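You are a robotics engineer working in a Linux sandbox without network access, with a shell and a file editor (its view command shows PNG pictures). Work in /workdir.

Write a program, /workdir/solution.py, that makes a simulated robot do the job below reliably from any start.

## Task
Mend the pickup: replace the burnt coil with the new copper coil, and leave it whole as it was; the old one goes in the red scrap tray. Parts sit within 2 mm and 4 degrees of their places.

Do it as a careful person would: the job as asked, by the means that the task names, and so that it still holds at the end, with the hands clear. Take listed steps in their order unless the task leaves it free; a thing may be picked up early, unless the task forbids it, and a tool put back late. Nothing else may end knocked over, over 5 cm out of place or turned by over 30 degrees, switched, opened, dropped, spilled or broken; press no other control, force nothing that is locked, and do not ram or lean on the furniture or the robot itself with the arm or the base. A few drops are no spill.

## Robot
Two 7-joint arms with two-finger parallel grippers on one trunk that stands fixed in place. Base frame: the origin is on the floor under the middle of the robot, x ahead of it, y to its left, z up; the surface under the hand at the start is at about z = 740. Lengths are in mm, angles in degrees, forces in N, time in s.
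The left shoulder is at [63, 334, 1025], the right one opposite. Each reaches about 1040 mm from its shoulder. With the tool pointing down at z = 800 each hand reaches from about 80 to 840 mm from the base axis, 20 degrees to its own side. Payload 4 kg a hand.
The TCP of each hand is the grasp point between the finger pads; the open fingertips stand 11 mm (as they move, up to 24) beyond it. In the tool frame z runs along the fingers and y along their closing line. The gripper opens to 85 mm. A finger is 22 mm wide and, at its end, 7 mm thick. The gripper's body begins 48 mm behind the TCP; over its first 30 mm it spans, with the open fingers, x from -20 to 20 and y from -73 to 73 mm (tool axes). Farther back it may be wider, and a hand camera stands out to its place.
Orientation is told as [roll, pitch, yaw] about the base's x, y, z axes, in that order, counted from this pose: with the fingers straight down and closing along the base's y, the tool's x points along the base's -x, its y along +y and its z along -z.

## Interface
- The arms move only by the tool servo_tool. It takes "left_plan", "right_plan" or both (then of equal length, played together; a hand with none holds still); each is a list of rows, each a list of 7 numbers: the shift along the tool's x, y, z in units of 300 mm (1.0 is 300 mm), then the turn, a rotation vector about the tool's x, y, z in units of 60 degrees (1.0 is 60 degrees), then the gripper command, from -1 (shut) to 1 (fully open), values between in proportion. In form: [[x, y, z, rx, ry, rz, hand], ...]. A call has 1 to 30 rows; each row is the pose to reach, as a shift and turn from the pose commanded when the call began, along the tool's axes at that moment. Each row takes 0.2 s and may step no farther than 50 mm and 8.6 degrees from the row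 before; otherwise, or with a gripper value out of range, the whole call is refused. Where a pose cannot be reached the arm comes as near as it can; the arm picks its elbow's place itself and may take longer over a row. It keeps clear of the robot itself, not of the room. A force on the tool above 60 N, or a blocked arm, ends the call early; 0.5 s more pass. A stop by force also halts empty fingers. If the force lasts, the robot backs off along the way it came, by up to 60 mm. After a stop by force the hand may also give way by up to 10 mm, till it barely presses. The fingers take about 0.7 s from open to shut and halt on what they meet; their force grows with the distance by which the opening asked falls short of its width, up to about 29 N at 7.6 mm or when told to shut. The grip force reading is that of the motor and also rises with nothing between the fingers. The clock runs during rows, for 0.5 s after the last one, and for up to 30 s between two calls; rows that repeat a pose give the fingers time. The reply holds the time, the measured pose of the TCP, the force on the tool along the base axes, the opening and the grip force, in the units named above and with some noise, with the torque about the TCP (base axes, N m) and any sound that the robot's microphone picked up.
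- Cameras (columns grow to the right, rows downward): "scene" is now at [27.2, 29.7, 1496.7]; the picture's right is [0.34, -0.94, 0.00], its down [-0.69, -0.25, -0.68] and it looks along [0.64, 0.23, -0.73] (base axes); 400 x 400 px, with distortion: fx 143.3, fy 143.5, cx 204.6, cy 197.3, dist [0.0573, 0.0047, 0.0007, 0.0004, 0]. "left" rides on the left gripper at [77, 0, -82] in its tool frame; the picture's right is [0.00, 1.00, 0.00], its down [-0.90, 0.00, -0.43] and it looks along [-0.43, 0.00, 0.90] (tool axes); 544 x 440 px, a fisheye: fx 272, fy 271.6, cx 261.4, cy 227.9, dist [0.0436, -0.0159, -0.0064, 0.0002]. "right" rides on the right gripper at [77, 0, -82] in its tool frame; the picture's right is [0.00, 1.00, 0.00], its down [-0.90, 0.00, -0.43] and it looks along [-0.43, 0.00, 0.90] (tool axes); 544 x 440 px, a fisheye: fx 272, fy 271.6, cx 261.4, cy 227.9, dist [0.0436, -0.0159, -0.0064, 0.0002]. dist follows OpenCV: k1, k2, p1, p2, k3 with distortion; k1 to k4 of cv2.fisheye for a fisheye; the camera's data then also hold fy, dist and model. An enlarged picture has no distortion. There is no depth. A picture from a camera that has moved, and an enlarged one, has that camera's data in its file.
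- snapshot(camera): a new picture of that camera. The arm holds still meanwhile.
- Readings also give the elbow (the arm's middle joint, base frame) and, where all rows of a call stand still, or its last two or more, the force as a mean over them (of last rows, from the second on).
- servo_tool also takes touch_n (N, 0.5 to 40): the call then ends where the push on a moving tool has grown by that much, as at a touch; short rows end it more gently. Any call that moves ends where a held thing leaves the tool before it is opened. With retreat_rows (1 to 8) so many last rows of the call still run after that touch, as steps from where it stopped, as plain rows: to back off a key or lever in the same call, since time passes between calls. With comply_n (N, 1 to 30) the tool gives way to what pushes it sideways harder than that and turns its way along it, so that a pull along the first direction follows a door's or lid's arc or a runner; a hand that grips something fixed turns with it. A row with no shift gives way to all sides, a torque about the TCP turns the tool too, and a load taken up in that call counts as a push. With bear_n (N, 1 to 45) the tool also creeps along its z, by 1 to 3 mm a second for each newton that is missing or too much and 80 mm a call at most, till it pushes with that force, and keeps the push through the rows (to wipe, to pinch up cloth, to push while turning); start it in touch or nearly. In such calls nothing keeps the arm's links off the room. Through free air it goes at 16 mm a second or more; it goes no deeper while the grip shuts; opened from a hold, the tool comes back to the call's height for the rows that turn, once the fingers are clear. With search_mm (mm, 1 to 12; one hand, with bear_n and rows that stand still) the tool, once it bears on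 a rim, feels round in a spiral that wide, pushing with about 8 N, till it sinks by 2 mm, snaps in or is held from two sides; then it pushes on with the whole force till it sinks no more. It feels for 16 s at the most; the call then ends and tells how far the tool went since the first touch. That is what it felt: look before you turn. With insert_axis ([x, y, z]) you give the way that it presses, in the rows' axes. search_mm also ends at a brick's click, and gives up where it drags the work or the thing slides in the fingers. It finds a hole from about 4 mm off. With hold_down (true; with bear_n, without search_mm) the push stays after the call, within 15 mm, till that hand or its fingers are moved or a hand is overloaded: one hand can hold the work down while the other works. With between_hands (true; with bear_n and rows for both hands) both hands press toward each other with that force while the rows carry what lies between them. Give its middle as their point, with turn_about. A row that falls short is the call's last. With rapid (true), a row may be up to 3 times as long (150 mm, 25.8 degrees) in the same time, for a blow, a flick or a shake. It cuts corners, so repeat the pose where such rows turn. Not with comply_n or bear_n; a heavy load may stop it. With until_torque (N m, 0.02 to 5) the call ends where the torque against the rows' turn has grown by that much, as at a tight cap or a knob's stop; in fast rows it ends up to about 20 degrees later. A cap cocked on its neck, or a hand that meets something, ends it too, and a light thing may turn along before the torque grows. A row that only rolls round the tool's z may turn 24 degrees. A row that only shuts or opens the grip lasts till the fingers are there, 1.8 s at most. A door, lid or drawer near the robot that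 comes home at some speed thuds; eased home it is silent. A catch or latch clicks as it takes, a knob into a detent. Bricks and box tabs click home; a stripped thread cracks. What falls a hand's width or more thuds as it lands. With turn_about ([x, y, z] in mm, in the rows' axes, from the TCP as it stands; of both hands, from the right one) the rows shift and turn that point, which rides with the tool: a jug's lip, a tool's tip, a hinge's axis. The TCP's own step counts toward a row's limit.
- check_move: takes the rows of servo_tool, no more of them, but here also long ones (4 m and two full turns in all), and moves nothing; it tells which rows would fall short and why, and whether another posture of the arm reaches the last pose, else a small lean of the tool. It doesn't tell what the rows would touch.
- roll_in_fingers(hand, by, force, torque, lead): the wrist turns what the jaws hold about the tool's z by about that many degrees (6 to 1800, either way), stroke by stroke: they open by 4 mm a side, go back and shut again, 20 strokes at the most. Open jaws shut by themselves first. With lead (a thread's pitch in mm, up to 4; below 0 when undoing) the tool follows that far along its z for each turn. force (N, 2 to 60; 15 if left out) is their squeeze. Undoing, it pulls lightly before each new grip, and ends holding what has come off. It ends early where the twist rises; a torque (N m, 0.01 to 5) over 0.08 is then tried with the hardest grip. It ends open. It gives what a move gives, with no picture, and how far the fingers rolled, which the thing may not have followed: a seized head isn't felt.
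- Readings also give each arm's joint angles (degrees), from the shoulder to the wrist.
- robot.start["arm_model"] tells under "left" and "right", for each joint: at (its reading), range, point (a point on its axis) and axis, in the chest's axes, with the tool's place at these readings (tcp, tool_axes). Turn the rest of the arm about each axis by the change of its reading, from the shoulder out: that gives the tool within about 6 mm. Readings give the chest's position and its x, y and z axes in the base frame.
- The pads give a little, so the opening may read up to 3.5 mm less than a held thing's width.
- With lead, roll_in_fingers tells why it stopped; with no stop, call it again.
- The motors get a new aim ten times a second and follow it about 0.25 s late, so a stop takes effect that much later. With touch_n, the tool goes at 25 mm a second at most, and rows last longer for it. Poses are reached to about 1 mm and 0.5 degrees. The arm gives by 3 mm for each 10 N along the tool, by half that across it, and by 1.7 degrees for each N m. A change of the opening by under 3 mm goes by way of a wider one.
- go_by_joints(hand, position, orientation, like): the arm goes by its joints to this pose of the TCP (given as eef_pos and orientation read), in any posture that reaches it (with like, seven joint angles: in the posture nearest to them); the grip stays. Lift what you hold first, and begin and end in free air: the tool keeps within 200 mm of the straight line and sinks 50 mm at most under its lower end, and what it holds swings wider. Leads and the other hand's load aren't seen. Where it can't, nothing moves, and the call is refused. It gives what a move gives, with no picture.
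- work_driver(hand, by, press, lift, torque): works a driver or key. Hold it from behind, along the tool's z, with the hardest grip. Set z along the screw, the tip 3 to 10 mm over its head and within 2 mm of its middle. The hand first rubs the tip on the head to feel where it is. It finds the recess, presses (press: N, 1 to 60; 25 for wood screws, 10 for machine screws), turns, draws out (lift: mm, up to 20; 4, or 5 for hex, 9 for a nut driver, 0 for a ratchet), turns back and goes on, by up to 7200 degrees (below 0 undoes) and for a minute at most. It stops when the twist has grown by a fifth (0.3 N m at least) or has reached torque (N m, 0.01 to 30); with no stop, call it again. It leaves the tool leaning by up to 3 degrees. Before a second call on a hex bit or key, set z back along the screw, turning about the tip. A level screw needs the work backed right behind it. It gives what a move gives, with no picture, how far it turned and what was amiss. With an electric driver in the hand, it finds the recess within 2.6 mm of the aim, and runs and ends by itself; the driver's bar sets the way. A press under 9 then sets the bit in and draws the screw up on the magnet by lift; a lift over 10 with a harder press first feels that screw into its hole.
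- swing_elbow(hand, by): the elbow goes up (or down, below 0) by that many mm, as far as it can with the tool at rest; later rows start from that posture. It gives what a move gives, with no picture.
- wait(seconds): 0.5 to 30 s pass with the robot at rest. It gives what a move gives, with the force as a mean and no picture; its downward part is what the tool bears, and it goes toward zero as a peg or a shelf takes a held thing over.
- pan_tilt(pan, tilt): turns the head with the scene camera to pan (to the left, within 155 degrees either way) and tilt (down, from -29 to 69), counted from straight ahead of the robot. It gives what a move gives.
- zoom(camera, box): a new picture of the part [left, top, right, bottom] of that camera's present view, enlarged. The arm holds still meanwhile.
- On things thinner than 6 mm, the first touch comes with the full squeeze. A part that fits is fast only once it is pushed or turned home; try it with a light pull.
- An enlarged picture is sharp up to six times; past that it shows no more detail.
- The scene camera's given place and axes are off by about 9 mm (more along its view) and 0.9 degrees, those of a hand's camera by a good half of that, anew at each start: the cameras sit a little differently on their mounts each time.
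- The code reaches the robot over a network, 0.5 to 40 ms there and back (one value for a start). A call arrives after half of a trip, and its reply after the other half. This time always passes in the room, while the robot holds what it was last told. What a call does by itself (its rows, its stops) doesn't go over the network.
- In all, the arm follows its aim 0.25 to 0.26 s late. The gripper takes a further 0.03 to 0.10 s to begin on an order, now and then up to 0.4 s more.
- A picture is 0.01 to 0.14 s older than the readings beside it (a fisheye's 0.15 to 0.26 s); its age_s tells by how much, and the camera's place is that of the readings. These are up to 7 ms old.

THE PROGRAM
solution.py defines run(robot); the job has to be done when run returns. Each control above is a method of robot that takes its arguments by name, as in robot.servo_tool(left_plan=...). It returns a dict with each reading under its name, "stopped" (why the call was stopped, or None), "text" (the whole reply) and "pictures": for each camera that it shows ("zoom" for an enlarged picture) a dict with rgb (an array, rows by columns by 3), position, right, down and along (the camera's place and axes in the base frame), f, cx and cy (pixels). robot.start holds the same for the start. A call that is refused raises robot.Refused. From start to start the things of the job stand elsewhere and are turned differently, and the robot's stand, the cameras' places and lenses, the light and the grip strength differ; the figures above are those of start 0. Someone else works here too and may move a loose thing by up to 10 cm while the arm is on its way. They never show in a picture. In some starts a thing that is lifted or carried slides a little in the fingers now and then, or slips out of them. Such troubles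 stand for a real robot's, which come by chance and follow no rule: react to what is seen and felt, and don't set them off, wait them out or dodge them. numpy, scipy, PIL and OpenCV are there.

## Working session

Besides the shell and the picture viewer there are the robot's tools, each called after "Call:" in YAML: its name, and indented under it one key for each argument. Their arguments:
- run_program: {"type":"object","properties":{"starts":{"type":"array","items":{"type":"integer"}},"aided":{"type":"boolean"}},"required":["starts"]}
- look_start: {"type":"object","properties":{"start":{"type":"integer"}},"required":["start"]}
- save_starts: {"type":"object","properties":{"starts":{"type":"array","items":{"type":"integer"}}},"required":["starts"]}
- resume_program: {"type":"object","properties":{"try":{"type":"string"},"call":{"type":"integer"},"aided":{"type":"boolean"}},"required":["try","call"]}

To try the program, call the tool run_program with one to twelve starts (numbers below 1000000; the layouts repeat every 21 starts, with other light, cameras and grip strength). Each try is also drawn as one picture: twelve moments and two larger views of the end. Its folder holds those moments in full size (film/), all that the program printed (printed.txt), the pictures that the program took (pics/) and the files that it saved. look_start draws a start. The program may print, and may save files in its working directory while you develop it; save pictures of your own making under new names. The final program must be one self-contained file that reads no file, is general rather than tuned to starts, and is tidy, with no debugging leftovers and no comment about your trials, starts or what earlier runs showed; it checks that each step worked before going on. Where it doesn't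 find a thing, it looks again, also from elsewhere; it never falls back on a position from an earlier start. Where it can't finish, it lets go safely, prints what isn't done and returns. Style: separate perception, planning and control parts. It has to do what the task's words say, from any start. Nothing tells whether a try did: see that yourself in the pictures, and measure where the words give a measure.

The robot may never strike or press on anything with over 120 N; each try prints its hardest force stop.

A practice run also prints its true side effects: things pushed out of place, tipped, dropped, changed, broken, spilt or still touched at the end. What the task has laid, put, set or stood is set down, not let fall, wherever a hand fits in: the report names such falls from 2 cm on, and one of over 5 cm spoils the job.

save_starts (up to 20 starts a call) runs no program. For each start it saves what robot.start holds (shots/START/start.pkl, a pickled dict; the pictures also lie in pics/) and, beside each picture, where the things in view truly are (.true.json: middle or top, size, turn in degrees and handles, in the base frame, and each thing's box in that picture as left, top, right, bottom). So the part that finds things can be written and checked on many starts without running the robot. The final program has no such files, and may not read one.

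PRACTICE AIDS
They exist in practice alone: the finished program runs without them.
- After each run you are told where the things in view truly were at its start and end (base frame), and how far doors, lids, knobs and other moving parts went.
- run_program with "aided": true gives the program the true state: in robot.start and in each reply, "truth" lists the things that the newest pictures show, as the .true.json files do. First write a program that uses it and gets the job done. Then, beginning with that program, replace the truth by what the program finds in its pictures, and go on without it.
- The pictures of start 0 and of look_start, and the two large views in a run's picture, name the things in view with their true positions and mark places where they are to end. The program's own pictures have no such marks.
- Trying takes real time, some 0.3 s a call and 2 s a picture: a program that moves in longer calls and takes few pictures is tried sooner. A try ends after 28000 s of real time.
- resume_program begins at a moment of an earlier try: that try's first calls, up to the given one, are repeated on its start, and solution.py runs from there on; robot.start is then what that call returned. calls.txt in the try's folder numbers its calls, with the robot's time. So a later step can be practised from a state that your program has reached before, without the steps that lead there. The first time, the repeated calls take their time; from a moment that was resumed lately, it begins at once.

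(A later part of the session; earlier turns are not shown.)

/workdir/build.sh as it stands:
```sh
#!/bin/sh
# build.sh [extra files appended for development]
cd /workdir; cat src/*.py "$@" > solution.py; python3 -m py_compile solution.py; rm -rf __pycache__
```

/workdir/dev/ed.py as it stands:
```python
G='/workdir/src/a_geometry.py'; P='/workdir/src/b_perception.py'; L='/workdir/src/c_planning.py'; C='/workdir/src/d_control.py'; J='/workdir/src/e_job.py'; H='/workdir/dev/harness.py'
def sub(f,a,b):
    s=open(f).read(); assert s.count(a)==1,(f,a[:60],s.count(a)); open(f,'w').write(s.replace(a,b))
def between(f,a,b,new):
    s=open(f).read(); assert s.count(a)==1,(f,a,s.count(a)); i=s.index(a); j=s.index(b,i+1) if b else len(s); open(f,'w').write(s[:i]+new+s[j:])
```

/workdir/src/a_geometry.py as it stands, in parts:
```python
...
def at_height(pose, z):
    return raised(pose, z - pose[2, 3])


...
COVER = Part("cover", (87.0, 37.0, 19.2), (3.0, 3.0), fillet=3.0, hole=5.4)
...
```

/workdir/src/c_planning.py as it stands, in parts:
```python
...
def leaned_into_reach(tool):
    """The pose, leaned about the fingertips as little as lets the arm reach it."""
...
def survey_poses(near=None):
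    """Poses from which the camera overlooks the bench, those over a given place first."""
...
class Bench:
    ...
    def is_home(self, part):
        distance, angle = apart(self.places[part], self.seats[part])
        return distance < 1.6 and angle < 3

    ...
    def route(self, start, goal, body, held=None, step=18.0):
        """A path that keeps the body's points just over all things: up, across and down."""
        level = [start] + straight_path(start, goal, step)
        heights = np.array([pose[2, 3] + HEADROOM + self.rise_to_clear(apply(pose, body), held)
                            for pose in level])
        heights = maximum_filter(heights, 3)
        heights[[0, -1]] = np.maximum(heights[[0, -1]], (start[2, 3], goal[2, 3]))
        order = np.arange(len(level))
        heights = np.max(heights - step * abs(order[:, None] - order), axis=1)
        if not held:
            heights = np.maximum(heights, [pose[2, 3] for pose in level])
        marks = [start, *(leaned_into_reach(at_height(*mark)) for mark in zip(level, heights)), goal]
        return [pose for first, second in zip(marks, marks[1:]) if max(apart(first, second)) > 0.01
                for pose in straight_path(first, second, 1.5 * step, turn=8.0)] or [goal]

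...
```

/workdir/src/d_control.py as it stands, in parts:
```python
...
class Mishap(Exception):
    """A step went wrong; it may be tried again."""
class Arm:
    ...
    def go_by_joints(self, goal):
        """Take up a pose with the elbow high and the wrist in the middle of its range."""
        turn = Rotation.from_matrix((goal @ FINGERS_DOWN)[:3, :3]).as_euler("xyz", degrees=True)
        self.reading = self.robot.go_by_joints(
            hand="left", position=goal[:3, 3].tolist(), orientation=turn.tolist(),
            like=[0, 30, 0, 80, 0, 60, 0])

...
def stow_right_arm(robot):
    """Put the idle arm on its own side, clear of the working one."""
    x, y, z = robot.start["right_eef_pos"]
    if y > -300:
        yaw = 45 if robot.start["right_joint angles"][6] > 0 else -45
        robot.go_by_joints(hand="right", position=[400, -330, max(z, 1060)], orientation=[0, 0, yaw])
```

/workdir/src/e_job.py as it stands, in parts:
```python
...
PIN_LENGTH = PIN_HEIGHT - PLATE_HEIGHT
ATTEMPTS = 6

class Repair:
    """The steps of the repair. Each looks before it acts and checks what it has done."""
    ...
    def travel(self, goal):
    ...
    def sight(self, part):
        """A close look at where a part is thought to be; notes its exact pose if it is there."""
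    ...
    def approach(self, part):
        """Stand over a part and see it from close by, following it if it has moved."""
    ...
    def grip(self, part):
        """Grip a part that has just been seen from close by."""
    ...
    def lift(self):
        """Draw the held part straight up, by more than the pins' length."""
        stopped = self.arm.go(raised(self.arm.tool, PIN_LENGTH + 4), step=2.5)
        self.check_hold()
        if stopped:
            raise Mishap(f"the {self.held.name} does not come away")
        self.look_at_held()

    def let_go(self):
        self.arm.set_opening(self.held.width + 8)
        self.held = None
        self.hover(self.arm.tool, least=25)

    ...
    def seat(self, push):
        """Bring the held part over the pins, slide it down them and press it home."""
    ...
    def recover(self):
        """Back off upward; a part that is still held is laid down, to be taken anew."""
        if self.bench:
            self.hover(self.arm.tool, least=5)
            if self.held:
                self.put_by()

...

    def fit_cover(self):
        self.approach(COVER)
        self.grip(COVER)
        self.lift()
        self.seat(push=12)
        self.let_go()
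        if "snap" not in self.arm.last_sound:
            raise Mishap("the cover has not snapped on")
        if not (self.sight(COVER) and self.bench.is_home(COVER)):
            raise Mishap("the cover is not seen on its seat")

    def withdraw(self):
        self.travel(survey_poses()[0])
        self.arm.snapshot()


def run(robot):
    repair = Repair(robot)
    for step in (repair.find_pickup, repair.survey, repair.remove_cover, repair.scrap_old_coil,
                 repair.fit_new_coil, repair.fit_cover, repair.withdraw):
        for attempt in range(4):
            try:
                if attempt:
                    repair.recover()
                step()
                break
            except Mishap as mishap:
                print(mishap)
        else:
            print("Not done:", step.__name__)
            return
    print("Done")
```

```bash
cd /workdir && grep -n "fit_new_coil" runs/013_start1/log.txt | head; awk '/> fit_new_coil/{f=1} f' runs/013_start1/log.txt | cut -c1-200 | head -120
```

```text
116: > fit_new_coil
140: > fit_new_coil
171: > fit_new_coil
202: > fit_new_coil
 > fit_new_coil
   > approach copper coil
     < grasp copper coil [731.4 529.7 766.2 | -0.0 -0.0 -163.1] open 44 gap 4.3 cost 0.0 0.0s
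     #55 servo 13  t 122.2 [731.5, 529.4, 796.5] [-0.2, 0.0, -163.2] F [-0.5, 0.5, -0.1] w 38.2
     #56 servo 5  t 123.9 [731.5, 529.4, 796.5] [-0.2, 0.0, -163.2] F [0.5, 0.7, 0.1] w 44.3
     #57 zoom view 18
     < confirm_part copper coil [732.4 529.9 754.6 | -0.0 -0.0 16.9] o0.94 h1.00 0.1s
   > grip copper coil
     < grasp copper coil [732.4 529.9 765.7 | 0.0 0.0 -163.1] open 44 gap 3.9 cost 0.0 0.0s
     #58 servo 6 {'touch_n': 6} t 125.8 [732.0, 530.9, 781.1] [-0.2, -0.1, -163.1] F [0.3, 0.9, 0.6] w 44.3
     #59 servo 13 {'touch_n': 5} t 129.0 [732.3, 529.7, 765.8] [0.3, 0.0, -163.1] F [-0.4, -0.5, 0.8] w 44.3
     #60 servo 5  t 130.7 [732.3, 529.8, 766.0] [0.3, 0.1, -163.1] F [0.2, -0.2, 0.3] w 30.4
   > lift
     #61 servo 11  t 133.4 [733.3, 529.3, 786.7] [0.3, 0.1, -163.1] F [-0.3, -0.1, 0.0] w 30.4
           truth copper coil [733.0, 529.0, 768.0] 17.0 0
     #62 zoom view 19
     < find_in_fingers copper coil [733.3 529.2 775.1 | -0.1 -0.0 17.0] o0.84 h1.00 0.0s
       in hand [-0.0 0.0 -11.6 | 0.2 0.1 -179.9]
   > seat
     #63 servo 20  t 135.6 [710.7, 462.8, 797.5] [0.3, 0.1, 166.7] F [0.3, -0.4, -1.1] w 0.1 stopped in row 8 (left hand): the held thing left the tool; the commanded pose is now the measured one
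           truth copper coil [724.0, 515.0, 747.0] 12.0 0
     MISHAP the copper coil slipped from the fingers
 > recover
   #64 servo 3  t 136.7 [709.8, 464.5, 820.3] [0.2, 0.1, 166.8] F [-0.4, -0.5, -1.2] w 0.1
 > fit_new_coil
   > approach copper coil
     < grasp copper coil [710.7 462.7 797.0 | 0.1 0.0 166.8] open 44 gap 35.2 cost 0.3 0.0s
     #65 servo 3  t 137.9 [711.1, 462.1, 821.2] [0.2, 0.0, 166.8] F [0.8, -1.0, -0.3] w 0.1
     #66 servo 5  t 139.8 [711.0, 462.1, 821.1] [0.2, 0.0, 166.8] F [0.0, -0.4, -0.8] w 43.9
     #67 zoom view 20
     < confirm_part copper coil None 0.1s
     > search copper coil
       #68 snapshot view 21
       < find_part copper coil [724.3 514.5 755.5 | 0.0 -0.0 11.8] o0.75 h0.65 1.7s
     < grasp copper coil [724.3 514.5 766.6 | -0.0 0.0 -168.2] open 44 gap 4.8 cost 0.0 0.0s
     #69 servo 7  t 143.7 [724.9, 514.2, 794.1] [-0.2, -0.2, -168.1] F [0.1, 0.2, -0.3] w 43.9
     #70 zoom view 22
     < confirm_part copper coil [724.2 514.9 754.7 | 0.0 -0.0 11.9] o0.99 h1.00 0.1s
   > grip copper coil
     < grasp copper coil [724.2 514.9 765.8 | -0.0 0.0 -168.1] open 44 gap 4.0 cost 0.0 0.0s
     #71 servo 6 {'touch_n': 6} t 145.6 [724.1, 515.3, 781.6] [0.3, 0.0, -168.1] F [1.0, -0.3, -0.1] w 43.9
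     #72 servo 13 {'touch_n': 5} t 148.8 [724.9, 515.0, 767.0] [-0.2, 0.2, -168.1] F [0.2, 0.4, 0.7] w 43.9
     #73 servo 5  t 150.7 [724.9, 515.0, 767.1] [-0.2, 0.2, -168.1] F [0.4, 0.2, 0.5] w 29.9
   > lift
     #74 servo 11  t 153.5 [724.0, 514.7, 787.5] [-0.2, 0.2, -168.1] F [-0.5, 0.7, -0.3] w 29.9
           truth copper coil [723.0, 515.0, 767.0] 12.0 0
     #75 zoom view 23
     < find_in_fingers copper coil [723.2 514.6 774.8 | -0.0 0.0 12.0] o0.82 h1.00 0.0s
       in hand [0.8 -0.0 -12.7 | -0.2 0.2 -179.9]
   > seat
     #76 servo 20  t 156.1 [695.2, 418.9, 802.2] [-0.3, 0.2, 148.1] F [-0.4, -0.1, -0.4] w 0.0 stopped in row 10 (left hand): the held thing left the tool; the commanded pose is now the measured one
           truth copper coil [713.0, 491.0, 747.0] -4.0 0
     MISHAP the copper coil slipped from the fingers
 > recover
   #77 servo 3  t 157.2 [694.0, 420.5, 823.7] [-0.3, 0.2, 148.2] F [0.2, -0.2, -0.8] w 0.0
 > fit_new_coil
   > approach copper coil
     < grasp copper coil [694.6 419.4 800.6 | -0.1 -0.0 148.2] open 44 gap 38.3 cost 0.4 0.0s
     #78 servo 3  t 158.4 [694.8, 419.6, 825.4] [-0.3, 0.1, 148.2] F [0.3, 0.1, -0.5] w 0.0
     #79 servo 5  t 160.3 [694.7, 419.6, 825.4] [0.1, -0.1, 148.2] F [0.8, -0.5, 0.3] w 43.8
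     #80 zoom view 24
     < confirm_part copper coil None 0.0s
     > search copper coil
       #81 snapshot view 25
       < find_part copper coil None 0.1s
       #82 servo 4  t 161.9 [695.1, 418.9, 855.5] [0.1, -0.1, 148.2] F [0.1, 0.3, 0.2] w 43.8
       #83 servo 5  t 163.8 [694.8, 419.1, 855.1] [0.2, -0.1, 148.2] F [0.6, 0.6, 0.0] w 84.6
       #84 servo 8  t 165.9 [644.6, 394.6, 981.4] [-0.2, 15.1, 180.0] F [0.4, 0.1, 0.5] w 84.6
       #85 snapshot view 26
       < find_part copper coil [713.4 491.7 755.3 | 0.0 -0.0 -3.6] o1.00 h0.94 1.9s
     < grasp copper coil [713.4 491.7 766.4 | -0.0 0.0 176.4] open 44 gap 4.6 cost 0.2 0.0s
     #86 servo 11  t 170.6 [713.3, 490.1, 788.6] [0.0, -0.1, 176.3] F [-0.3, 0.2, 0.3] w 84.6
     #87 servo 5  t 172.6 [713.4, 490.1, 788.8] [0.0, 0.0, 176.3] F [-0.3, -0.2, 0.0] w 45.1
     #88 zoom view 27
     < confirm_part copper coil [713.5 491.3 754.5 | 0.0 -0.0 -3.7] o1.00 h1.00 0.1s
   > grip copper coil
     < grasp copper coil [713.5 491.3 765.6 | -0.0 0.0 176.3] open 44 gap 3.8 cost 0.2 0.0s
     #89 servo 4 {'touch_n': 6} t 174.1 [713.9, 491.9, 782.1] [0.0, -0.1, 176.3] F [0.0, 0.8, -0.7] w 45.1
     #90 servo 14 {'touch_n': 5} t 177.4 [713.1, 491.2, 764.9] [0.0, 0.0, 176.3] F [0.1, -0.4, 0.3] w 45.1
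     #91 servo 5  t 179.4 [712.9, 491.1, 765.8] [0.0, 0.0, 176.3] F [-0.9, -0.4, 0.1] w 30.0
   > lift
     #92 servo 11  t 182.1 [714.5, 492.1, 787.2] [0.0, 0.0, 176.4] F [0.1, 0.9, 0.7] w 0.1 stopped in row 11 (left hand): the held thing left the tool; the commanded pose is now the measured one
           truth copper coil [714.0, 493.0, 747.0] -4.0 0
     MISHAP the copper coil slipped from the fingers
 > recover
   #93 servo 3  t 183.3 [714.3, 492.5, 810.4] [0.0, 0.0, 176.3] F [-0.8, 0.5, 1.0] w 0.1
 > fit_new_coil
   > approach copper coil
     < grasp copper coil [715.0 492.1 787.0 | -0.0 0.0 176.4] open 44 gap 25.2 cost 0.2 0.0s
     #94 servo 3  t 184.4 [715.5, 492.1, 811.4] [0.0, -0.1, 176.4] F [-0.4, -0.4, 0.0] w 0.1
     #95 servo 5  t 186.4 [715.5, 492.1, 811.3] [0.0, -0.1, 176.4] F [0.3, 0.6, -0.6] w 43.8
     #96 zoom view 28
     < confirm_part copper coil None 0.1s
     > search copper coil
       #97 snapshot view 29
       < find_part copper coil [714.6 492.8 754.9 | 0.0 -0.0 -4.2] o1.00 h0.85 0.1s
     < grasp copper coil [714.6 492.8 766.0 | -0.0 0.0 175.8] open 44 gap 4.2 cost 0.2 0.0s
     #98 servo 4  t 188.1 [714.8, 492.7, 794.7] [0.0, -0.1, 175.9] F [-0.4, 0.1, 0.5] w 43.8
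     #99 zoom view 30
     < confirm_part copper coil [714.2 492.5 754.5 | -0.0 -0.0 -4.1] o1.00 h1.00 0.1s
   > grip copper coil
     < grasp copper coil [714.2 492.5 765.6 | 0.0 0.0 175.9] open 44 gap 3.8 cost 0.2 0.0s
     #100 servo 6 {'touch_n': 6} t 190.0 [713.9, 492.2, 780.8] [0.0, -0.1, 175.9] F [0.0, -0.2, 0.5] w 43.8
     #101 servo 13 {'touch_n': 5} t 193.1 [714.0, 492.3, 765.8] [0.0, -0.1, 175.9] F [0.3, 0.3, 0.5] w 43.8
     #102 servo 5  t 194.9 [714.2, 492.4, 765.9] [-0.3, 0.4, 175.9] F [-0.5, -0.9, 0.7] w 30.1
           truth copper coil [714.0, 492.0, 747.0] -4.0 0
   > lift
     #103 servo 11  t 198.4 [715.1, 492.1, 788.2] [-0.1, 0.1, 175.9] F [0.1, -0.7, 0.0] w 30.1
           truth copper coil [715.0, 492.0, 769.0] -4.0 0
     #104 zoom view 31
     < find_in_fingers copper coil [714.9 492.2 776.7 | -0.2 0.3 -4.1] o0.93 h1.00 0.0s
       in hand [0.2 -0.1 -11.5 | -0.3 0.4 -180.0]
   > seat
     #105 servo 18  t 203.4 [653.0, 300.5, 823.6] [-0.5, 0.6, 90.3] F [-0.5, -0.2, -0.2] w 30.1
           truth copper coil [653.0, 301.0, 805.0] -90.0 0
     #106 zoom view 32
     < find_in_fingers copper coil [653.2 300.5 812.3 | 0.2 -0.3 -89.7] o0.85 h0.89 0.0s
       in hand [0.1 -0.1 -11.3 | -0.3 0.3 -180.0]
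     #107 servo 3 {'touch_n': 8} t 204.8 [655.3, 300.3, 813.8] [-0.3, 0.1, 90.3] F [-0.3, 0.8, -0.1] w 30.1
           truth copper coil [655.0, 300.0, 795.0] -90.0 0
```

```bash
cd /workdir && for f in $(grep -l "held thing left" runs/*/log.txt); do echo "== $f"; grep -B9 -A3 "held thing left" $f | grep -v "in hand\|zoom view\|find_in" | cut -c1-170; done | head -120
```

```text
== runs/010_start7/log.txt
     #91 servo 5  t 181.1 [521.1, 372.5, 765.6] [0.1, 0.2, 90.5] F [0.8, -1.0, 0.9] w 37.1
           truth pickup cover [521.0, 374.0, 750.0] -89.0 0
   > lift
     #92 servo 11  t 183.8 [521.9, 372.3, 787.0] [0.1, 0.2, 90.5] F [0.1, 0.3, 0.1] w 37.1
           truth pickup cover [522.0, 373.0, 771.0] -89.0 0
   > seat
     #94 servo 20  t 186.4 [594.3, 317.6, 792.9] [0.0, 0.3, 90.1] F [0.0, -1.0, 0.8] w 0.1 stopped in row 10 (left hand): the held thing left the tool; the commanded pose
           truth pickup cover [550.0, 354.0, 749.0] -86.0 0
     MISHAP the cover slipped from the fingers
 > recover
== runs/012_start18/log.txt
     #61 servo 5  t 124.1 [601.9, 287.1, 768.7] [-0.1, 0.0, 89.9] F [0.5, -0.5, 0.6] w 30.0
           truth copper coil [602.0, 288.0, 747.0] 90.0 0
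   > lift
     #62 servo 11  t 126.8 [601.3, 287.4, 789.5] [-0.1, 0.0, 89.9] F [-0.1, -0.1, -1.6] w 30.0
           truth copper coil [601.0, 288.0, 768.0] 90.0 0
   > seat
     #64 servo 20  t 128.8 [611.5, 291.0, 826.5] [0.3, 0.0, 121.4] F [-0.1, 0.1, 0.2] w 0.0 stopped in row 7 (left hand): the held thing left the tool; the commanded pose
           truth copper coil [591.0, 287.0, 747.0] 135.0 0
     MISHAP the copper coil slipped from the fingers
 > recover
== runs/013_start1/log.txt
     #59 servo 13 {'touch_n': 5} t 129.0 [732.3, 529.7, 765.8] [0.3, 0.0, -163.1] F [-0.4, -0.5, 0.8] w 44.3
     #60 servo 5  t 130.7 [732.3, 529.8, 766.0] [0.3, 0.1, -163.1] F [0.2, -0.2, 0.3] w 30.4
   > lift
     #61 servo 11  t 133.4 [733.3, 529.3, 786.7] [0.3, 0.1, -163.1] F [-0.3, -0.1, 0.0] w 30.4
           truth copper coil [733.0, 529.0, 768.0] 17.0 0
   > seat
     #63 servo 20  t 135.6 [710.7, 462.8, 797.5] [0.3, 0.1, 166.7] F [0.3, -0.4, -1.1] w 0.1 stopped in row 8 (left hand): the held thing left the tool; the commanded pos
           truth copper coil [724.0, 515.0, 747.0] 12.0 0
     MISHAP the copper coil slipped from the fingers
 > recover
--
     #72 servo 13 {'touch_n': 5} t 148.8 [724.9, 515.0, 767.0] [-0.2, 0.2, -168.1] F [0.2, 0.4, 0.7] w 43.9
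     #73 servo 5  t 150.7 [724.9, 515.0, 767.1] [-0.2, 0.2, -168.1] F [0.4, 0.2, 0.5] w 29.9
   > lift
     #74 servo 11  t 153.5 [724.0, 514.7, 787.5] [-0.2, 0.2, -168.1] F [-0.5, 0.7, -0.3] w 29.9
           truth copper coil [723.0, 515.0, 767.0] 12.0 0
   > seat
     #76 servo 20  t 156.1 [695.2, 418.9, 802.2] [-0.3, 0.2, 148.1] F [-0.4, -0.1, -0.4] w 0.0 stopped in row 10 (left hand): the held thing left the tool; the commanded 
           truth copper coil [713.0, 491.0, 747.0] -4.0 0
     MISHAP the copper coil slipped from the fingers
 > recover
--
     #87 servo 5  t 172.6 [713.4, 490.1, 788.8] [0.0, 0.0, 176.3] F [-0.3, -0.2, 0.0] w 45.1
     < confirm_part copper coil [713.5 491.3 754.5 | 0.0 -0.0 -3.7] o1.00 h1.00 0.1s
   > grip copper coil
     < grasp copper coil [713.5 491.3 765.6 | -0.0 0.0 176.3] open 44 gap 3.8 cost 0.2 0.0s
     #89 servo 4 {'touch_n': 6} t 174.1 [713.9, 491.9, 782.1] [0.0, -0.1, 176.3] F [0.0, 0.8, -0.7] w 45.1
     #90 servo 14 {'touch_n': 5} t 177.4 [713.1, 491.2, 764.9] [0.0, 0.0, 176.3] F [0.1, -0.4, 0.3] w 45.1
     #91 servo 5  t 179.4 [712.9, 491.1, 765.8] [0.0, 0.0, 176.3] F [-0.9, -0.4, 0.1] w 30.0
   > lift
     #92 servo 11  t 182.1 [714.5, 492.1, 787.2] [0.0, 0.0, 176.4] F [0.1, 0.9, 0.7] w 0.1 stopped in row 11 (left hand): the held thing left the tool; the commanded pose
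           truth copper coil [714.0, 493.0, 747.0] -4.0 0
     MISHAP the copper coil slipped from the fingers
 > recover
== runs/013_start15/log.txt
     #76 servo 5  t 164.4 [555.4, 250.4, 767.7] [0.0, -0.1, 90.0] F [-0.2, 0.2, -1.4] w 37.0
           truth pickup cover [556.0, 252.0, 750.0] -90.0 0
   > lift
     #77 servo 11  t 167.2 [554.6, 251.5, 788.9] [0.0, -0.1, 90.0] F [-0.3, 0.4, -0.4] w 37.0
           truth pickup cover [555.0, 253.0, 771.0] -90.0 0
   > seat
     #79 servo 13  t 169.7 [630.6, 286.6, 823.6] [-0.1, 0.3, 90.0] F [-0.4, 0.6, 0.9] w 0.0 stopped in row 10 (left hand): the held thing left the tool; the commanded pos
           truth pickup cover [584.0, 268.0, 749.0] -91.0 0
     MISHAP the cover slipped from the fingers
 > recover
```

```bash
cd /workdir && awk '/> fit_new_coil/{f=1} f' runs/013_start4/log.txt | grep -v truth | cut -c1-150 | sed -n 18,90p
```

```text
     #62 servo 5  t 116.3 [739.2, 245.0, 790.1] [0.2, 0.1, -143.6] F [0.3, -0.7, -0.2] w 43.9
     #63 zoom view 20
     < confirm_part copper coil [736.5 243.1 753.3 | -0.0 0.0 -143.6] o0.96 h0.96 0.1s
   > grip copper coil
     < grasp copper coil [736.5 243.1 764.4 | -0.0 0.0 -143.6] open 44 gap 3.8 cost 0.5 0.0s
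     #64 servo 5 {'touch_n': 6} t 118.0 [736.9, 243.8, 780.8] [0.2, 0.1, -143.6] F [-0.4, 0.1, 0.1] w 43.9
     #65 servo 13 {'touch_n': 5} t 121.1 [736.2, 242.3, 765.5] [-0.2, -0.2, -143.6] F [-0.2, 0.1, 0.2] w 43.9
     #66 servo 5  t 122.9 [736.2, 242.4, 765.6] [-0.2, -0.2, -143.6] F [-0.4, 0.4, 1.1] w 29.9
   > lift
     #67 servo 11  t 125.6 [736.5, 241.7, 786.2] [-0.2, -0.2, -143.6] F [-0.1, -0.2, -0.8] w 29.9
     #68 zoom view 21
     < find_in_fingers copper coil [737.0 242.0 774.1 | -0.4 0.1 -143.9] o0.84 h0.94 0.0s
       in hand [-0.6 0.1 -12.1 | -0.2 0.3 -0.3]
   > seat
     #69 servo 12  t 128.6 [654.9, 300.1, 823.5] [0.2, -0.2, -89.8] F [-0.7, -0.4, -1.5] w 29.9
     #70 zoom view 22
     < find_in_fingers copper coil [655.0 300.7 811.4 | -0.1 0.1 -90.1] o0.84 h0.92 0.1s
       in hand [-0.6 0.1 -12.1 | -0.3 0.3 -0.3]
     #71 servo 3 {'touch_n': 8} t 130.0 [655.8, 298.4, 813.4] [0.2, -0.2, -90.3] F [-0.3, -0.3, -0.3] w 29.9
     #72 servo 3 {'touch_n': 8} t 131.1 [655.0, 300.3, 815.5] [0.2, -0.2, -89.8] F [-0.4, 1.6, 0.0] w 29.9
     #73 servo 3 {'touch_n': 8} t 132.3 [655.3, 299.3, 814.0] [0.4, -0.6, -90.3] F [-0.4, 0.0, -0.2] w 29.9
     #74 servo 3 {'touch_n': 8} t 133.4 [654.0, 299.7, 814.9] [0.2, -0.2, -89.8] F [-0.2, -0.4, -0.3] w 29.9
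     #75 servo 3 {'touch_n': 8} t 134.5 [654.4, 298.9, 814.6] [0.2, -0.2, -90.3] F [0.3, 0.1, -0.4] w 29.9
     #76 servo 3 {'touch_n': 8} t 135.7 [655.9, 299.6, 814.4] [0.2, -0.2, -90.3] F [-0.7, 0.2, -0.9] w 29.9
     #77 servo 10 {'touch_n': 5} t 138.2 [655.2, 299.2, 804.0] [0.4, -0.6, -89.8] F [-0.2, -0.1, -0.3] w 29.9
     #78 servo 14 {'touch_n': 8} t 141.0 [654.9, 299.3, 795.6] [0.4, -0.3, -89.7] F [-0.2, 1.3, 1.1] w 29.9 TOUCH
     #79 zoom view 23
     < find_on_pins copper coil [655.1 299.9 783.5 | 0.0 0.0 -90.0] o0.82 h0.65 0.1s
   > let_go
     #80 servo 5  t 142.8 [654.8, 297.9, 795.7] [-0.1, -0.5, -89.8] F [-0.4, -0.5, -0.6] w 37.8
     #81 servo 4  t 144.2 [654.3, 299.3, 819.3] [0.1, -0.5, -89.8] F [-0.4, -0.5, -0.7] w 37.8
   #82 zoom view 24
   < find_on_pins copper coil [654.4 300.1 783.6 | -0.1 -0.2 -90.1] o1.00 h0.56 0.1s
 > fit_cover
   > approach cover
     < grasp cover [555.5 299.9 765.1 | -0.3 -0.0 89.8] open 51 gap 5.0 cost 1.0 0.0s
     #83 servo 20  t 148.9 [578.5, 298.9, 800.6] [-0.2, 0.4, 131.2] F [0.3, 0.1, -0.3] w 37.8
     #84 servo 8  t 151.0 [555.7, 300.6, 794.5] [-0.4, -0.1, 90.1] F [0.1, 0.6, 0.1] w 37.8
     #85 servo 5  t 152.7 [555.7, 300.6, 794.5] [-0.4, -0.1, 90.1] F [-0.3, 0.6, 0.1] w 51.0
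     #86 zoom view 25
     < confirm_part cover [555.6 300.0 758.2 | 0.0 0.0 -90.1] o0.94 h0.98 0.1s
   > grip cover
     < grasp cover [555.6 300.0 765.0 | -0.0 -0.0 89.9] open 51 gap 5.1 cost 1.0 0.0s
     #87 servo 5 {'touch_n': 6} t 154.4 [555.8, 299.7, 785.9] [0.0, 0.2, 89.6] F [0.8, 0.4, -0.2] w 51.0
     #88 servo 16 {'touch_n': 5} t 158.1 [555.1, 300.0, 765.1] [0.2, -0.1, 90.0] F [-0.2, 0.3, 0.0] w 51.0
     #89 servo 5  t 159.8 [555.1, 300.0, 765.1] [0.2, -0.1, 90.0] F [0.2, 0.3, -0.1] w 36.8
   > lift
     #90 servo 11  t 162.5 [554.7, 299.4, 785.7] [0.2, -0.1, 90.0] F [-0.3, -1.1, 0.0] w 36.8
     #91 zoom view 26
     < find_in_fingers cover [554.5 299.2 778.8 | 0.5 0.1 -90.3] o0.95 h1.00 0.0s
       in hand [-0.2 0.2 -6.9 | 0.7 0.0 179.7]
   > seat
     #92 servo 11  t 165.3 [655.5, 300.8, 822.7] [0.5, 0.0, 89.9] F [0.2, 0.1, 0.0] w 36.8
     #93 zoom view 27
     < find_in_fingers cover [655.2 300.6 815.8 | 0.2 -0.0 -90.4] o1.00 h1.00 0.0s
       in hand [-0.2 0.2 -6.9 | 0.7 -0.0 179.7]
     #94 servo 3 {'touch_n': 8} t 166.7 [655.7, 301.0, 814.1] [0.5, 0.0, 89.9] F [0.0, 0.6, -0.1] w 36.8
     #95 servo 3 {'touch_n': 8} t 167.8 [655.3, 299.8, 815.0] [1.0, 0.2, 89.9] F [-0.2, 0.1, 0.2] w 36.8
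     #96 servo 3 {'touch_n': 8} t 168.9 [655.5, 300.1, 814.8] [0.7, -0.5, 89.9] F [0.2, 0.7, 0.1] w 36.8
     #97 servo 3 {'touch_n': 8} t 170.0 [655.4, 299.6, 814.1] [1.0, 0.2, 89.9] F [0.5, 0.3, 0.0] w 36.8
     #98 servo 3 {'touch_n': 8} t 171.2 [655.3, 300.4, 814.4] [0.5, -0.1, 89.9] F [0.4, 0.4, 0.4] w 36.8
     #99 servo 10 {'touch_n': 5} t 173.4 [655.7, 300.1, 809.0] [0.6, -0.1, 89.9] F [-0.2, 0.4, 0.0] w 36.8 TOUCH
     #100 servo 5  t 175.0 [654.7, 300.4, 822.3] [0.5, -0.1, 89.9] F [0.3, -0.5, -0.6] w 36.8
     #101 zoom view 28
     < find_in_fingers cover [654.4 300.2 815.4 | 0.2 0.1 -90.4] o0.98 h1.00 0.0s
       in hand [-0.2 0.2 -6.9 | 0.7 -0.0 179.7]
     #102 servo 3 {'touch_n': 8} t 176.3 [655.5, 300.2, 813.7] [0.5, -0.1, 89.9] F [1.1, 0.7, 0.4] w 36.8
     #103 servo 9 {'touch_n': 5} t 178.3 [656.7, 300.7, 808.8] [1.1, 0.0, 90.0] F [-0.3, -0.7, 0.7] w 36.8 TOUCH
     #104 servo 5  t 179.8 [655.4, 300.2, 822.6] [0.8, 0.0, 90.0] F [-0.1, 1.4, 0.1] w 36.8
     #105 zoom view 29
     < find_in_fingers cover [655.1 300.0 815.7 | -0.1 -0.0 -90.3] o1.00 h1.00 0.0s
       in hand [-0.2 0.2 -6.9 | 0.7 -0.0 179.7]
     #106 servo 3 {'touch_n': 8} t 181.2 [655.1, 300.4, 813.9] [0.8, 0.0, 90.0] F [-0.1, 0.5, -1.2] w 36.8
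```

```bash
cd /workdir && cat > /tmp/e.py <<'EOF'
exec(open('/workdir/dev/ed.py').read())
sub(J,'ATTEMPTS = 6','ATTEMPTS = 10')
between(J,'    def fit_cover(self):',None,'''    def fit_cover(self):
        self.approach(COVER)
        if not (self.bench.is_home(COVER) and "snap" in self.arm.last_sound):
            self.grip(COVER)
            self.lift()
            self.seat(push=12)
            self.let_go()
            if "snap" not in self.arm.last_sound:
                raise Mishap("the cover has not snapped on")
            if not (self.sight(COVER) and self.bench.is_home(COVER)):
                raise Mishap("the cover is not seen on its seat")

    def withdraw(self):
        """Take the empty hand clear of the work."""
        self.recover()
        if self.bench:
            self.travel(survey_poses()[0])

    def persist(self, step):
        """Try a step till it has worked; tells whether it has."""
        for attempt in range(ATTEMPTS):
            try:
                if attempt:
                    self.recover()
                step()
                return True
            except (Mishap, self.arm.robot.Refused) as trouble:
                print(f"Trouble: {trouble}.")
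        return False


def run(robot):
    repair = Repair(robot)
    steps = [(repair.find_pickup, "finding the pickup"),
             (repair.survey, "finding the scrap tray and the copper coil"),
             (repair.remove_cover, "taking the cover off"),
             (repair.scrap_old_coil, "laying the burnt coil in the scrap tray"),
             (repair.fit_new_coil, "fitting the copper coil"),
             (repair.fit_cover, "snapping the cover back on")]
    while steps and repair.persist(steps[0][0]):
        del steps[0]
    undone = [words for _, words in steps]
    if not repair.persist(repair.withdraw):
        undone.append("taking the hand clear")
    print(f"Not done: {', '.join(undone)}." if undone else "The pickup is mended.")
''')
EOF
python3 /tmp/e.py && ./build.sh && awk 'length>100{print FILENAME": "FNR": "length}' src/*.py; grep -h "heard" runs/01[0-3]*/log.txt | sed 's/.*heard/heard/' | cut -c1-100 | sort | uniq -c
```

```text
src/c_planning.py: 222: 101
src/d_control.py: 115: 101
     33 heard: pop
      3 heard: snap
     16 heard: snap TOUCH
```

Call:
run_program:
  starts: [21]

```text
start 21: the program ran to its end; ended at 202 s after 114 calls; force stops 0; side effects: none; picture: runs/014_start21/film.png
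truly, at the start (base frame, mm): copper coil middle [624.0, 269.0, 747.0], turned 96.0 degrees; pickup cover middle [705.0, 250.0, 780.0], turned -90.0 degrees; scrap top [765.0, 400.0, 744.0], turned -90.0 degrees; steel rule middle [520.0, 640.0, 940.0], turned 8.0 degrees; beaker of water middle [360.0, 670.0, 995.0], turned 0.0 degrees; open-ended spanner middle [215.0, 621.0, 941.0], turned 5.0 degrees; masking tape middle [580.0, 730.0, 952.0], turned 0.0 degrees; tremolo spring middle [478.0, 755.0, 944.0], turned 75.0 degrees; tremolo spring middle [460.0, 770.0, 944.0], turned 60.0 degrees; glass cleaning dish middle [370.0, 780.0, 958.0], turned 0.0 degrees; brass thumb nut middle [610.0, 11.0, 745.0], turned -90.0 degrees; brass thumb nut middle [610.0, 54.0, 745.0], turned -90.0 degrees; brass thumb nut middle [610.0, -32.0, 745.0], turned -90.0 degrees; brass thumb nut middle [610.0, -75.0, 745.0], turned -90.0 degrees; spacer middle [675.0, 11.0, 745.0], turned -90.0 degrees; spacer middle [675.0, 54.0, 745.0], turned -90.0 degrees
truly, at the end (base frame, mm): copper coil middle [705.0, 250.0, 777.0], turned -90.0 degrees; pickup cover middle [705.0, 250.0, 780.0], turned -90.0 degrees; burnt coil middle [764.0, 398.0, 751.0], turned 90.0 degrees; scrap top [765.0, 400.0, 744.0], turned -90.0 degrees; red scrap tray middle [765.0, 400.0, 751.0], turned -90.0 degrees; brass thumb nut middle [610.0, 54.0, 745.0], turned -90.0 degrees; steel rule middle [520.0, 640.0, 940.0], turned 8.0 degrees; brass thumb nut middle [610.0, 11.0, 745.0], turned -90.0 degrees; pickup leaflet middle [946.0, 326.0, 873.0], turned -93.0 degrees; brass thumb nut middle [610.0, -32.0, 745.0], turned -90.0 degrees; pedal base middle [640.0, -200.0, 768.0], turned -90.0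 degrees; pedal shell middle [785.0, -14.0, 760.0], turned -93.0 degrees; masking tape middle [580.0, 730.0, 952.0], turned 0.0 degrees; beaker of water middle [360.0, 670.0, 995.0], turned 0.0 degrees; brass thumb nut middle [610.0, -75.0, 745.0], turned -90.0 degrees
Trouble: the burnt coil slipped from the fingers.
The pickup is mended.
```

View /workdir/runs/014_start21/film.png

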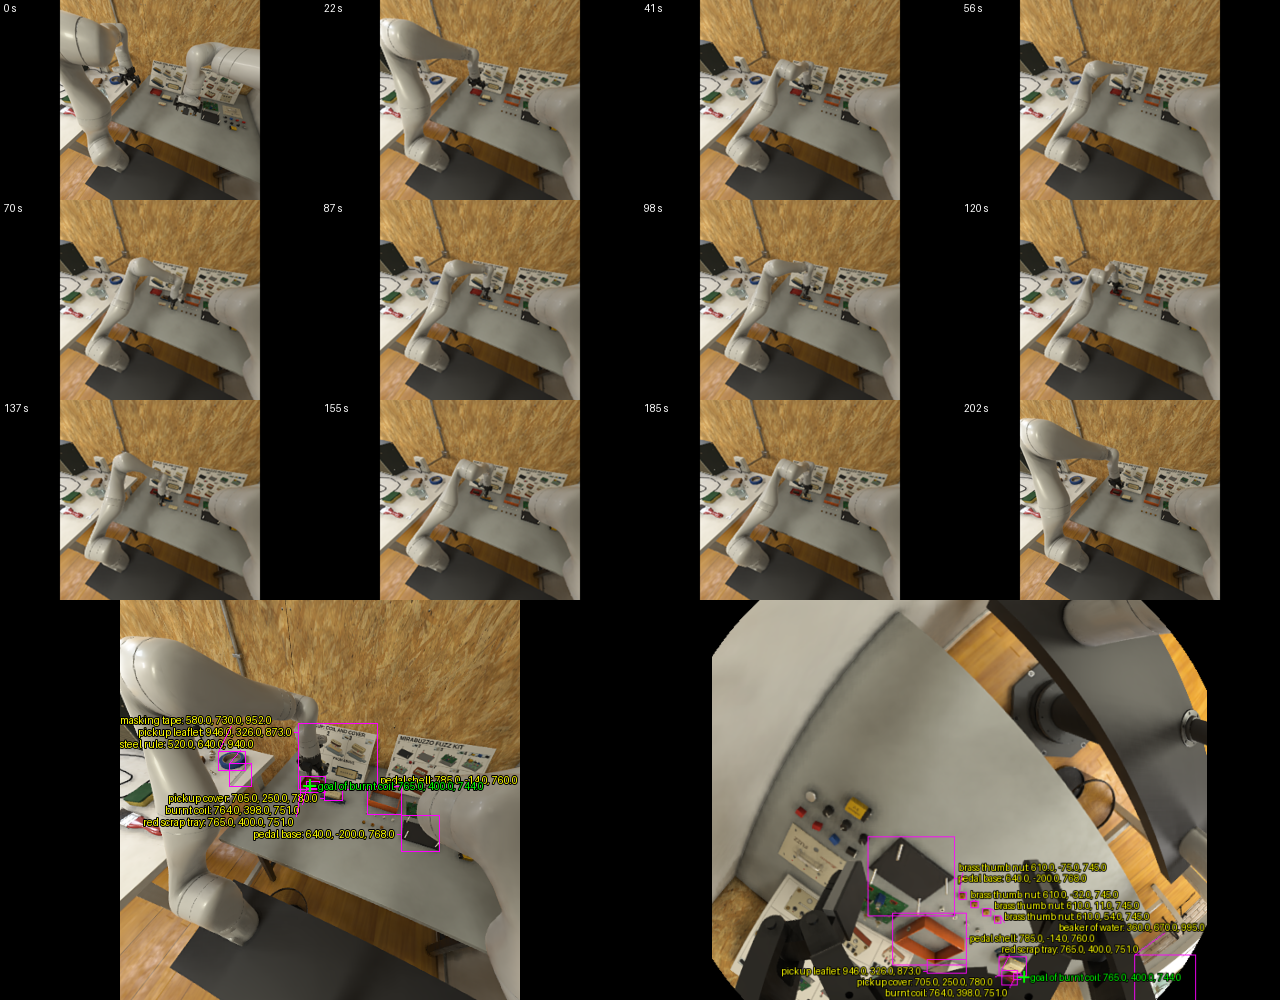

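```bash
cd /workdir && cp solution.py dev/solution_v1.py && ls runs/014_start21 runs/014_start21/pics | head -90 | tr '\n' ' '; sed -n 35,60p runs/014_start21/calls.txt | cut -c1-160
```

```text
runs/014_start21: calls.txt film film.png pics printed.txt solution.py  runs/014_start21/pics: 000_left.json 000_left.png 000_right.json 000_right.png 000_scene.json 000_scene.png 007_left.json 007_left.png 009_zoom.json 009_zoom.png 012_zoom.json 012_zoom.png 014_zoom.json 014_zoom.png 017_zoom.json 017_zoom.png 019_zoom.json 019_zoom.png 022_zoom.json 022_zoom.png 024_left.json 024_left.png 028_zoom.json 028_zoom.png 034_zoom.json 034_zoom.png 037_left.json 037_left.png 038_zoom.json 038_zoom.png 047_zoom.json 047_zoom.png 049_zoom.json 049_zoom.png 060_zoom.json 060_zoom.png 061_left.json 061_left.png 063_zoom.json 063_zoom.png 072_zoom.json 072_zoom.png 076_left.json 076_left.png 077_zoom.json 077_zoom.png 083_zoom.json 083_zoom.png 088_zoom.json 088_zoom.png 094_zoom.json 094_zoom.png 098_zoom.json 098_zoom.png 106_zoom.json 106_zoom.png 112_zoom.json 112_zoom.png 115_zoom.json 115_zoom.png 118_zoom.json 118_zoom.png 124_zoom.json 124_zoom.png 127_zoom.json 127_zoom.png 133_zoom.json 133_zoom.png 137_zoom.json 137_zoom.png 35 76.0 s servo_tool
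36 77.6 s servo_tool
37 77.6 s zoom
38 79.3 s servo_tool
39 79.3 s zoom
40 81.5 s servo_tool
41 84.6 s servo_tool
42 86.5 s servo_tool
43 89.6 s servo_tool
44 90.7 s servo_tool
45 91.9 s servo_tool
46 93.8 s servo_tool
47 93.9 s zoom
48 94.1 s snapshot
49 95.9 s servo_tool
50 95.9 s zoom
51 97.9 s servo_tool
52 99.0 s servo_tool
53 100.2 s servo_tool
54 103.3 s servo_tool
55 105.3 s servo_tool
56 108.0 s servo_tool
57 108.0 s zoom
58 112.7 s servo_tool
59 115.2 s servo_tool
60 115.3 s snapshot
```

```bash
cd /workdir && python3 - <<'EOF'
import cv2,numpy as np
d='runs/014_start21/pics/'
ims=[cv2.resize(cv2.imread(d+n),(420,420)) for n in ('049_zoom.png','060_zoom.png','063_zoom.png','083_zoom.png','112_zoom.png','137_zoom.png')]
cv2.imwrite('/tmp/m.png',np.vstack([np.hstack(ims[:3]),np.hstack(ims[3:])]))
EOF
```

```text
(no output)
```

View /tmp/m.png

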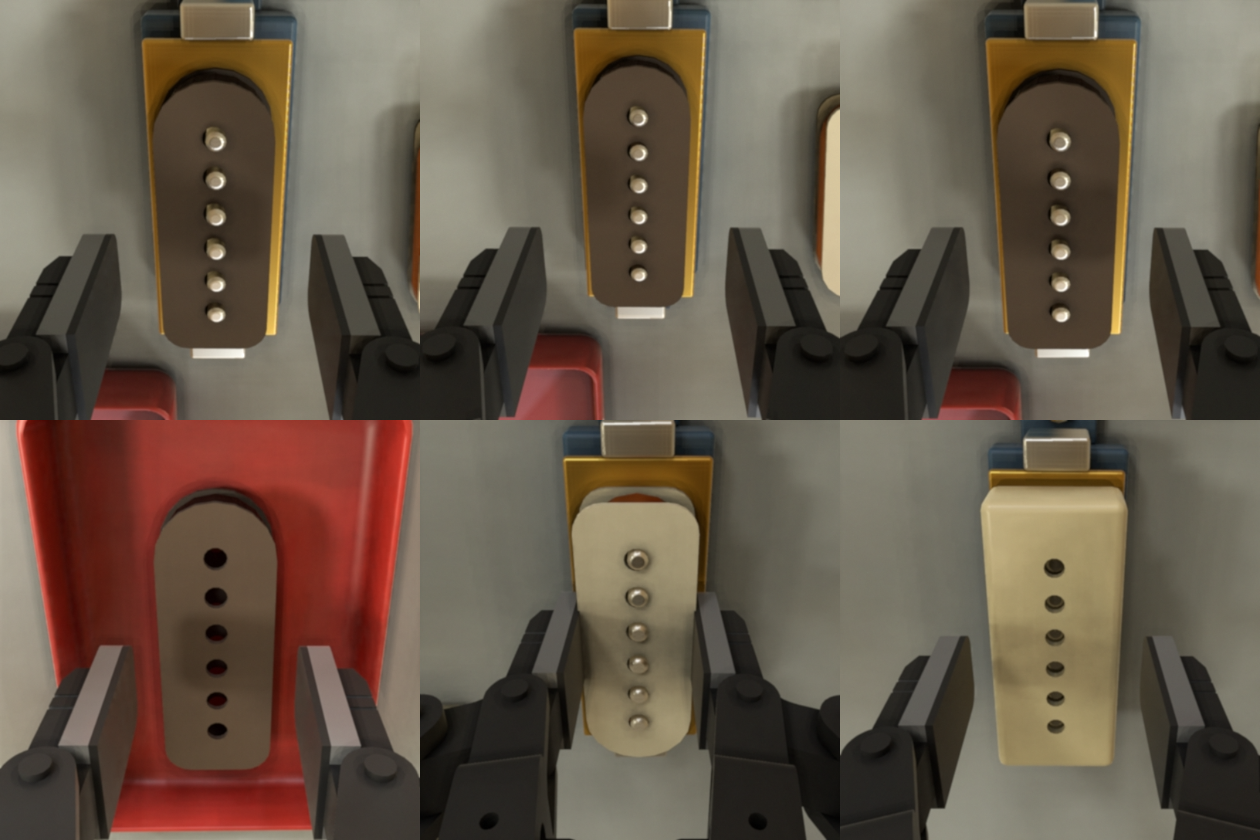

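```bash
cd /workdir && cat > /tmp/e.py <<'EOF'
exec(open('/workdir/dev/ed.py').read())
sub(L,'''        marks = [start, *(leaned_into_reach(at_height(*mark)) for mark in zip(level, heights)), goal]
''','''        marks = [start, *map(leaned_into_reach, map(at_height, level, heights)), goal]
''')
sub(C,'''        robot.go_by_joints(hand="right", position=[400, -330, max(z, 1060)], orientation=[0, 0, yaw])
''','''        robot.go_by_joints(hand="right", position=[400, -330, max(z, 1060)],
                           orientation=[0, 0, yaw])
''')
sub(C,'    x, y, z = robot.start["right_eef_pos"]','    _, y, z = robot.start["right_eef_pos"]')
EOF
python3 /tmp/e.py && ./build.sh dev/harness.py
```

```text
(no output)
```

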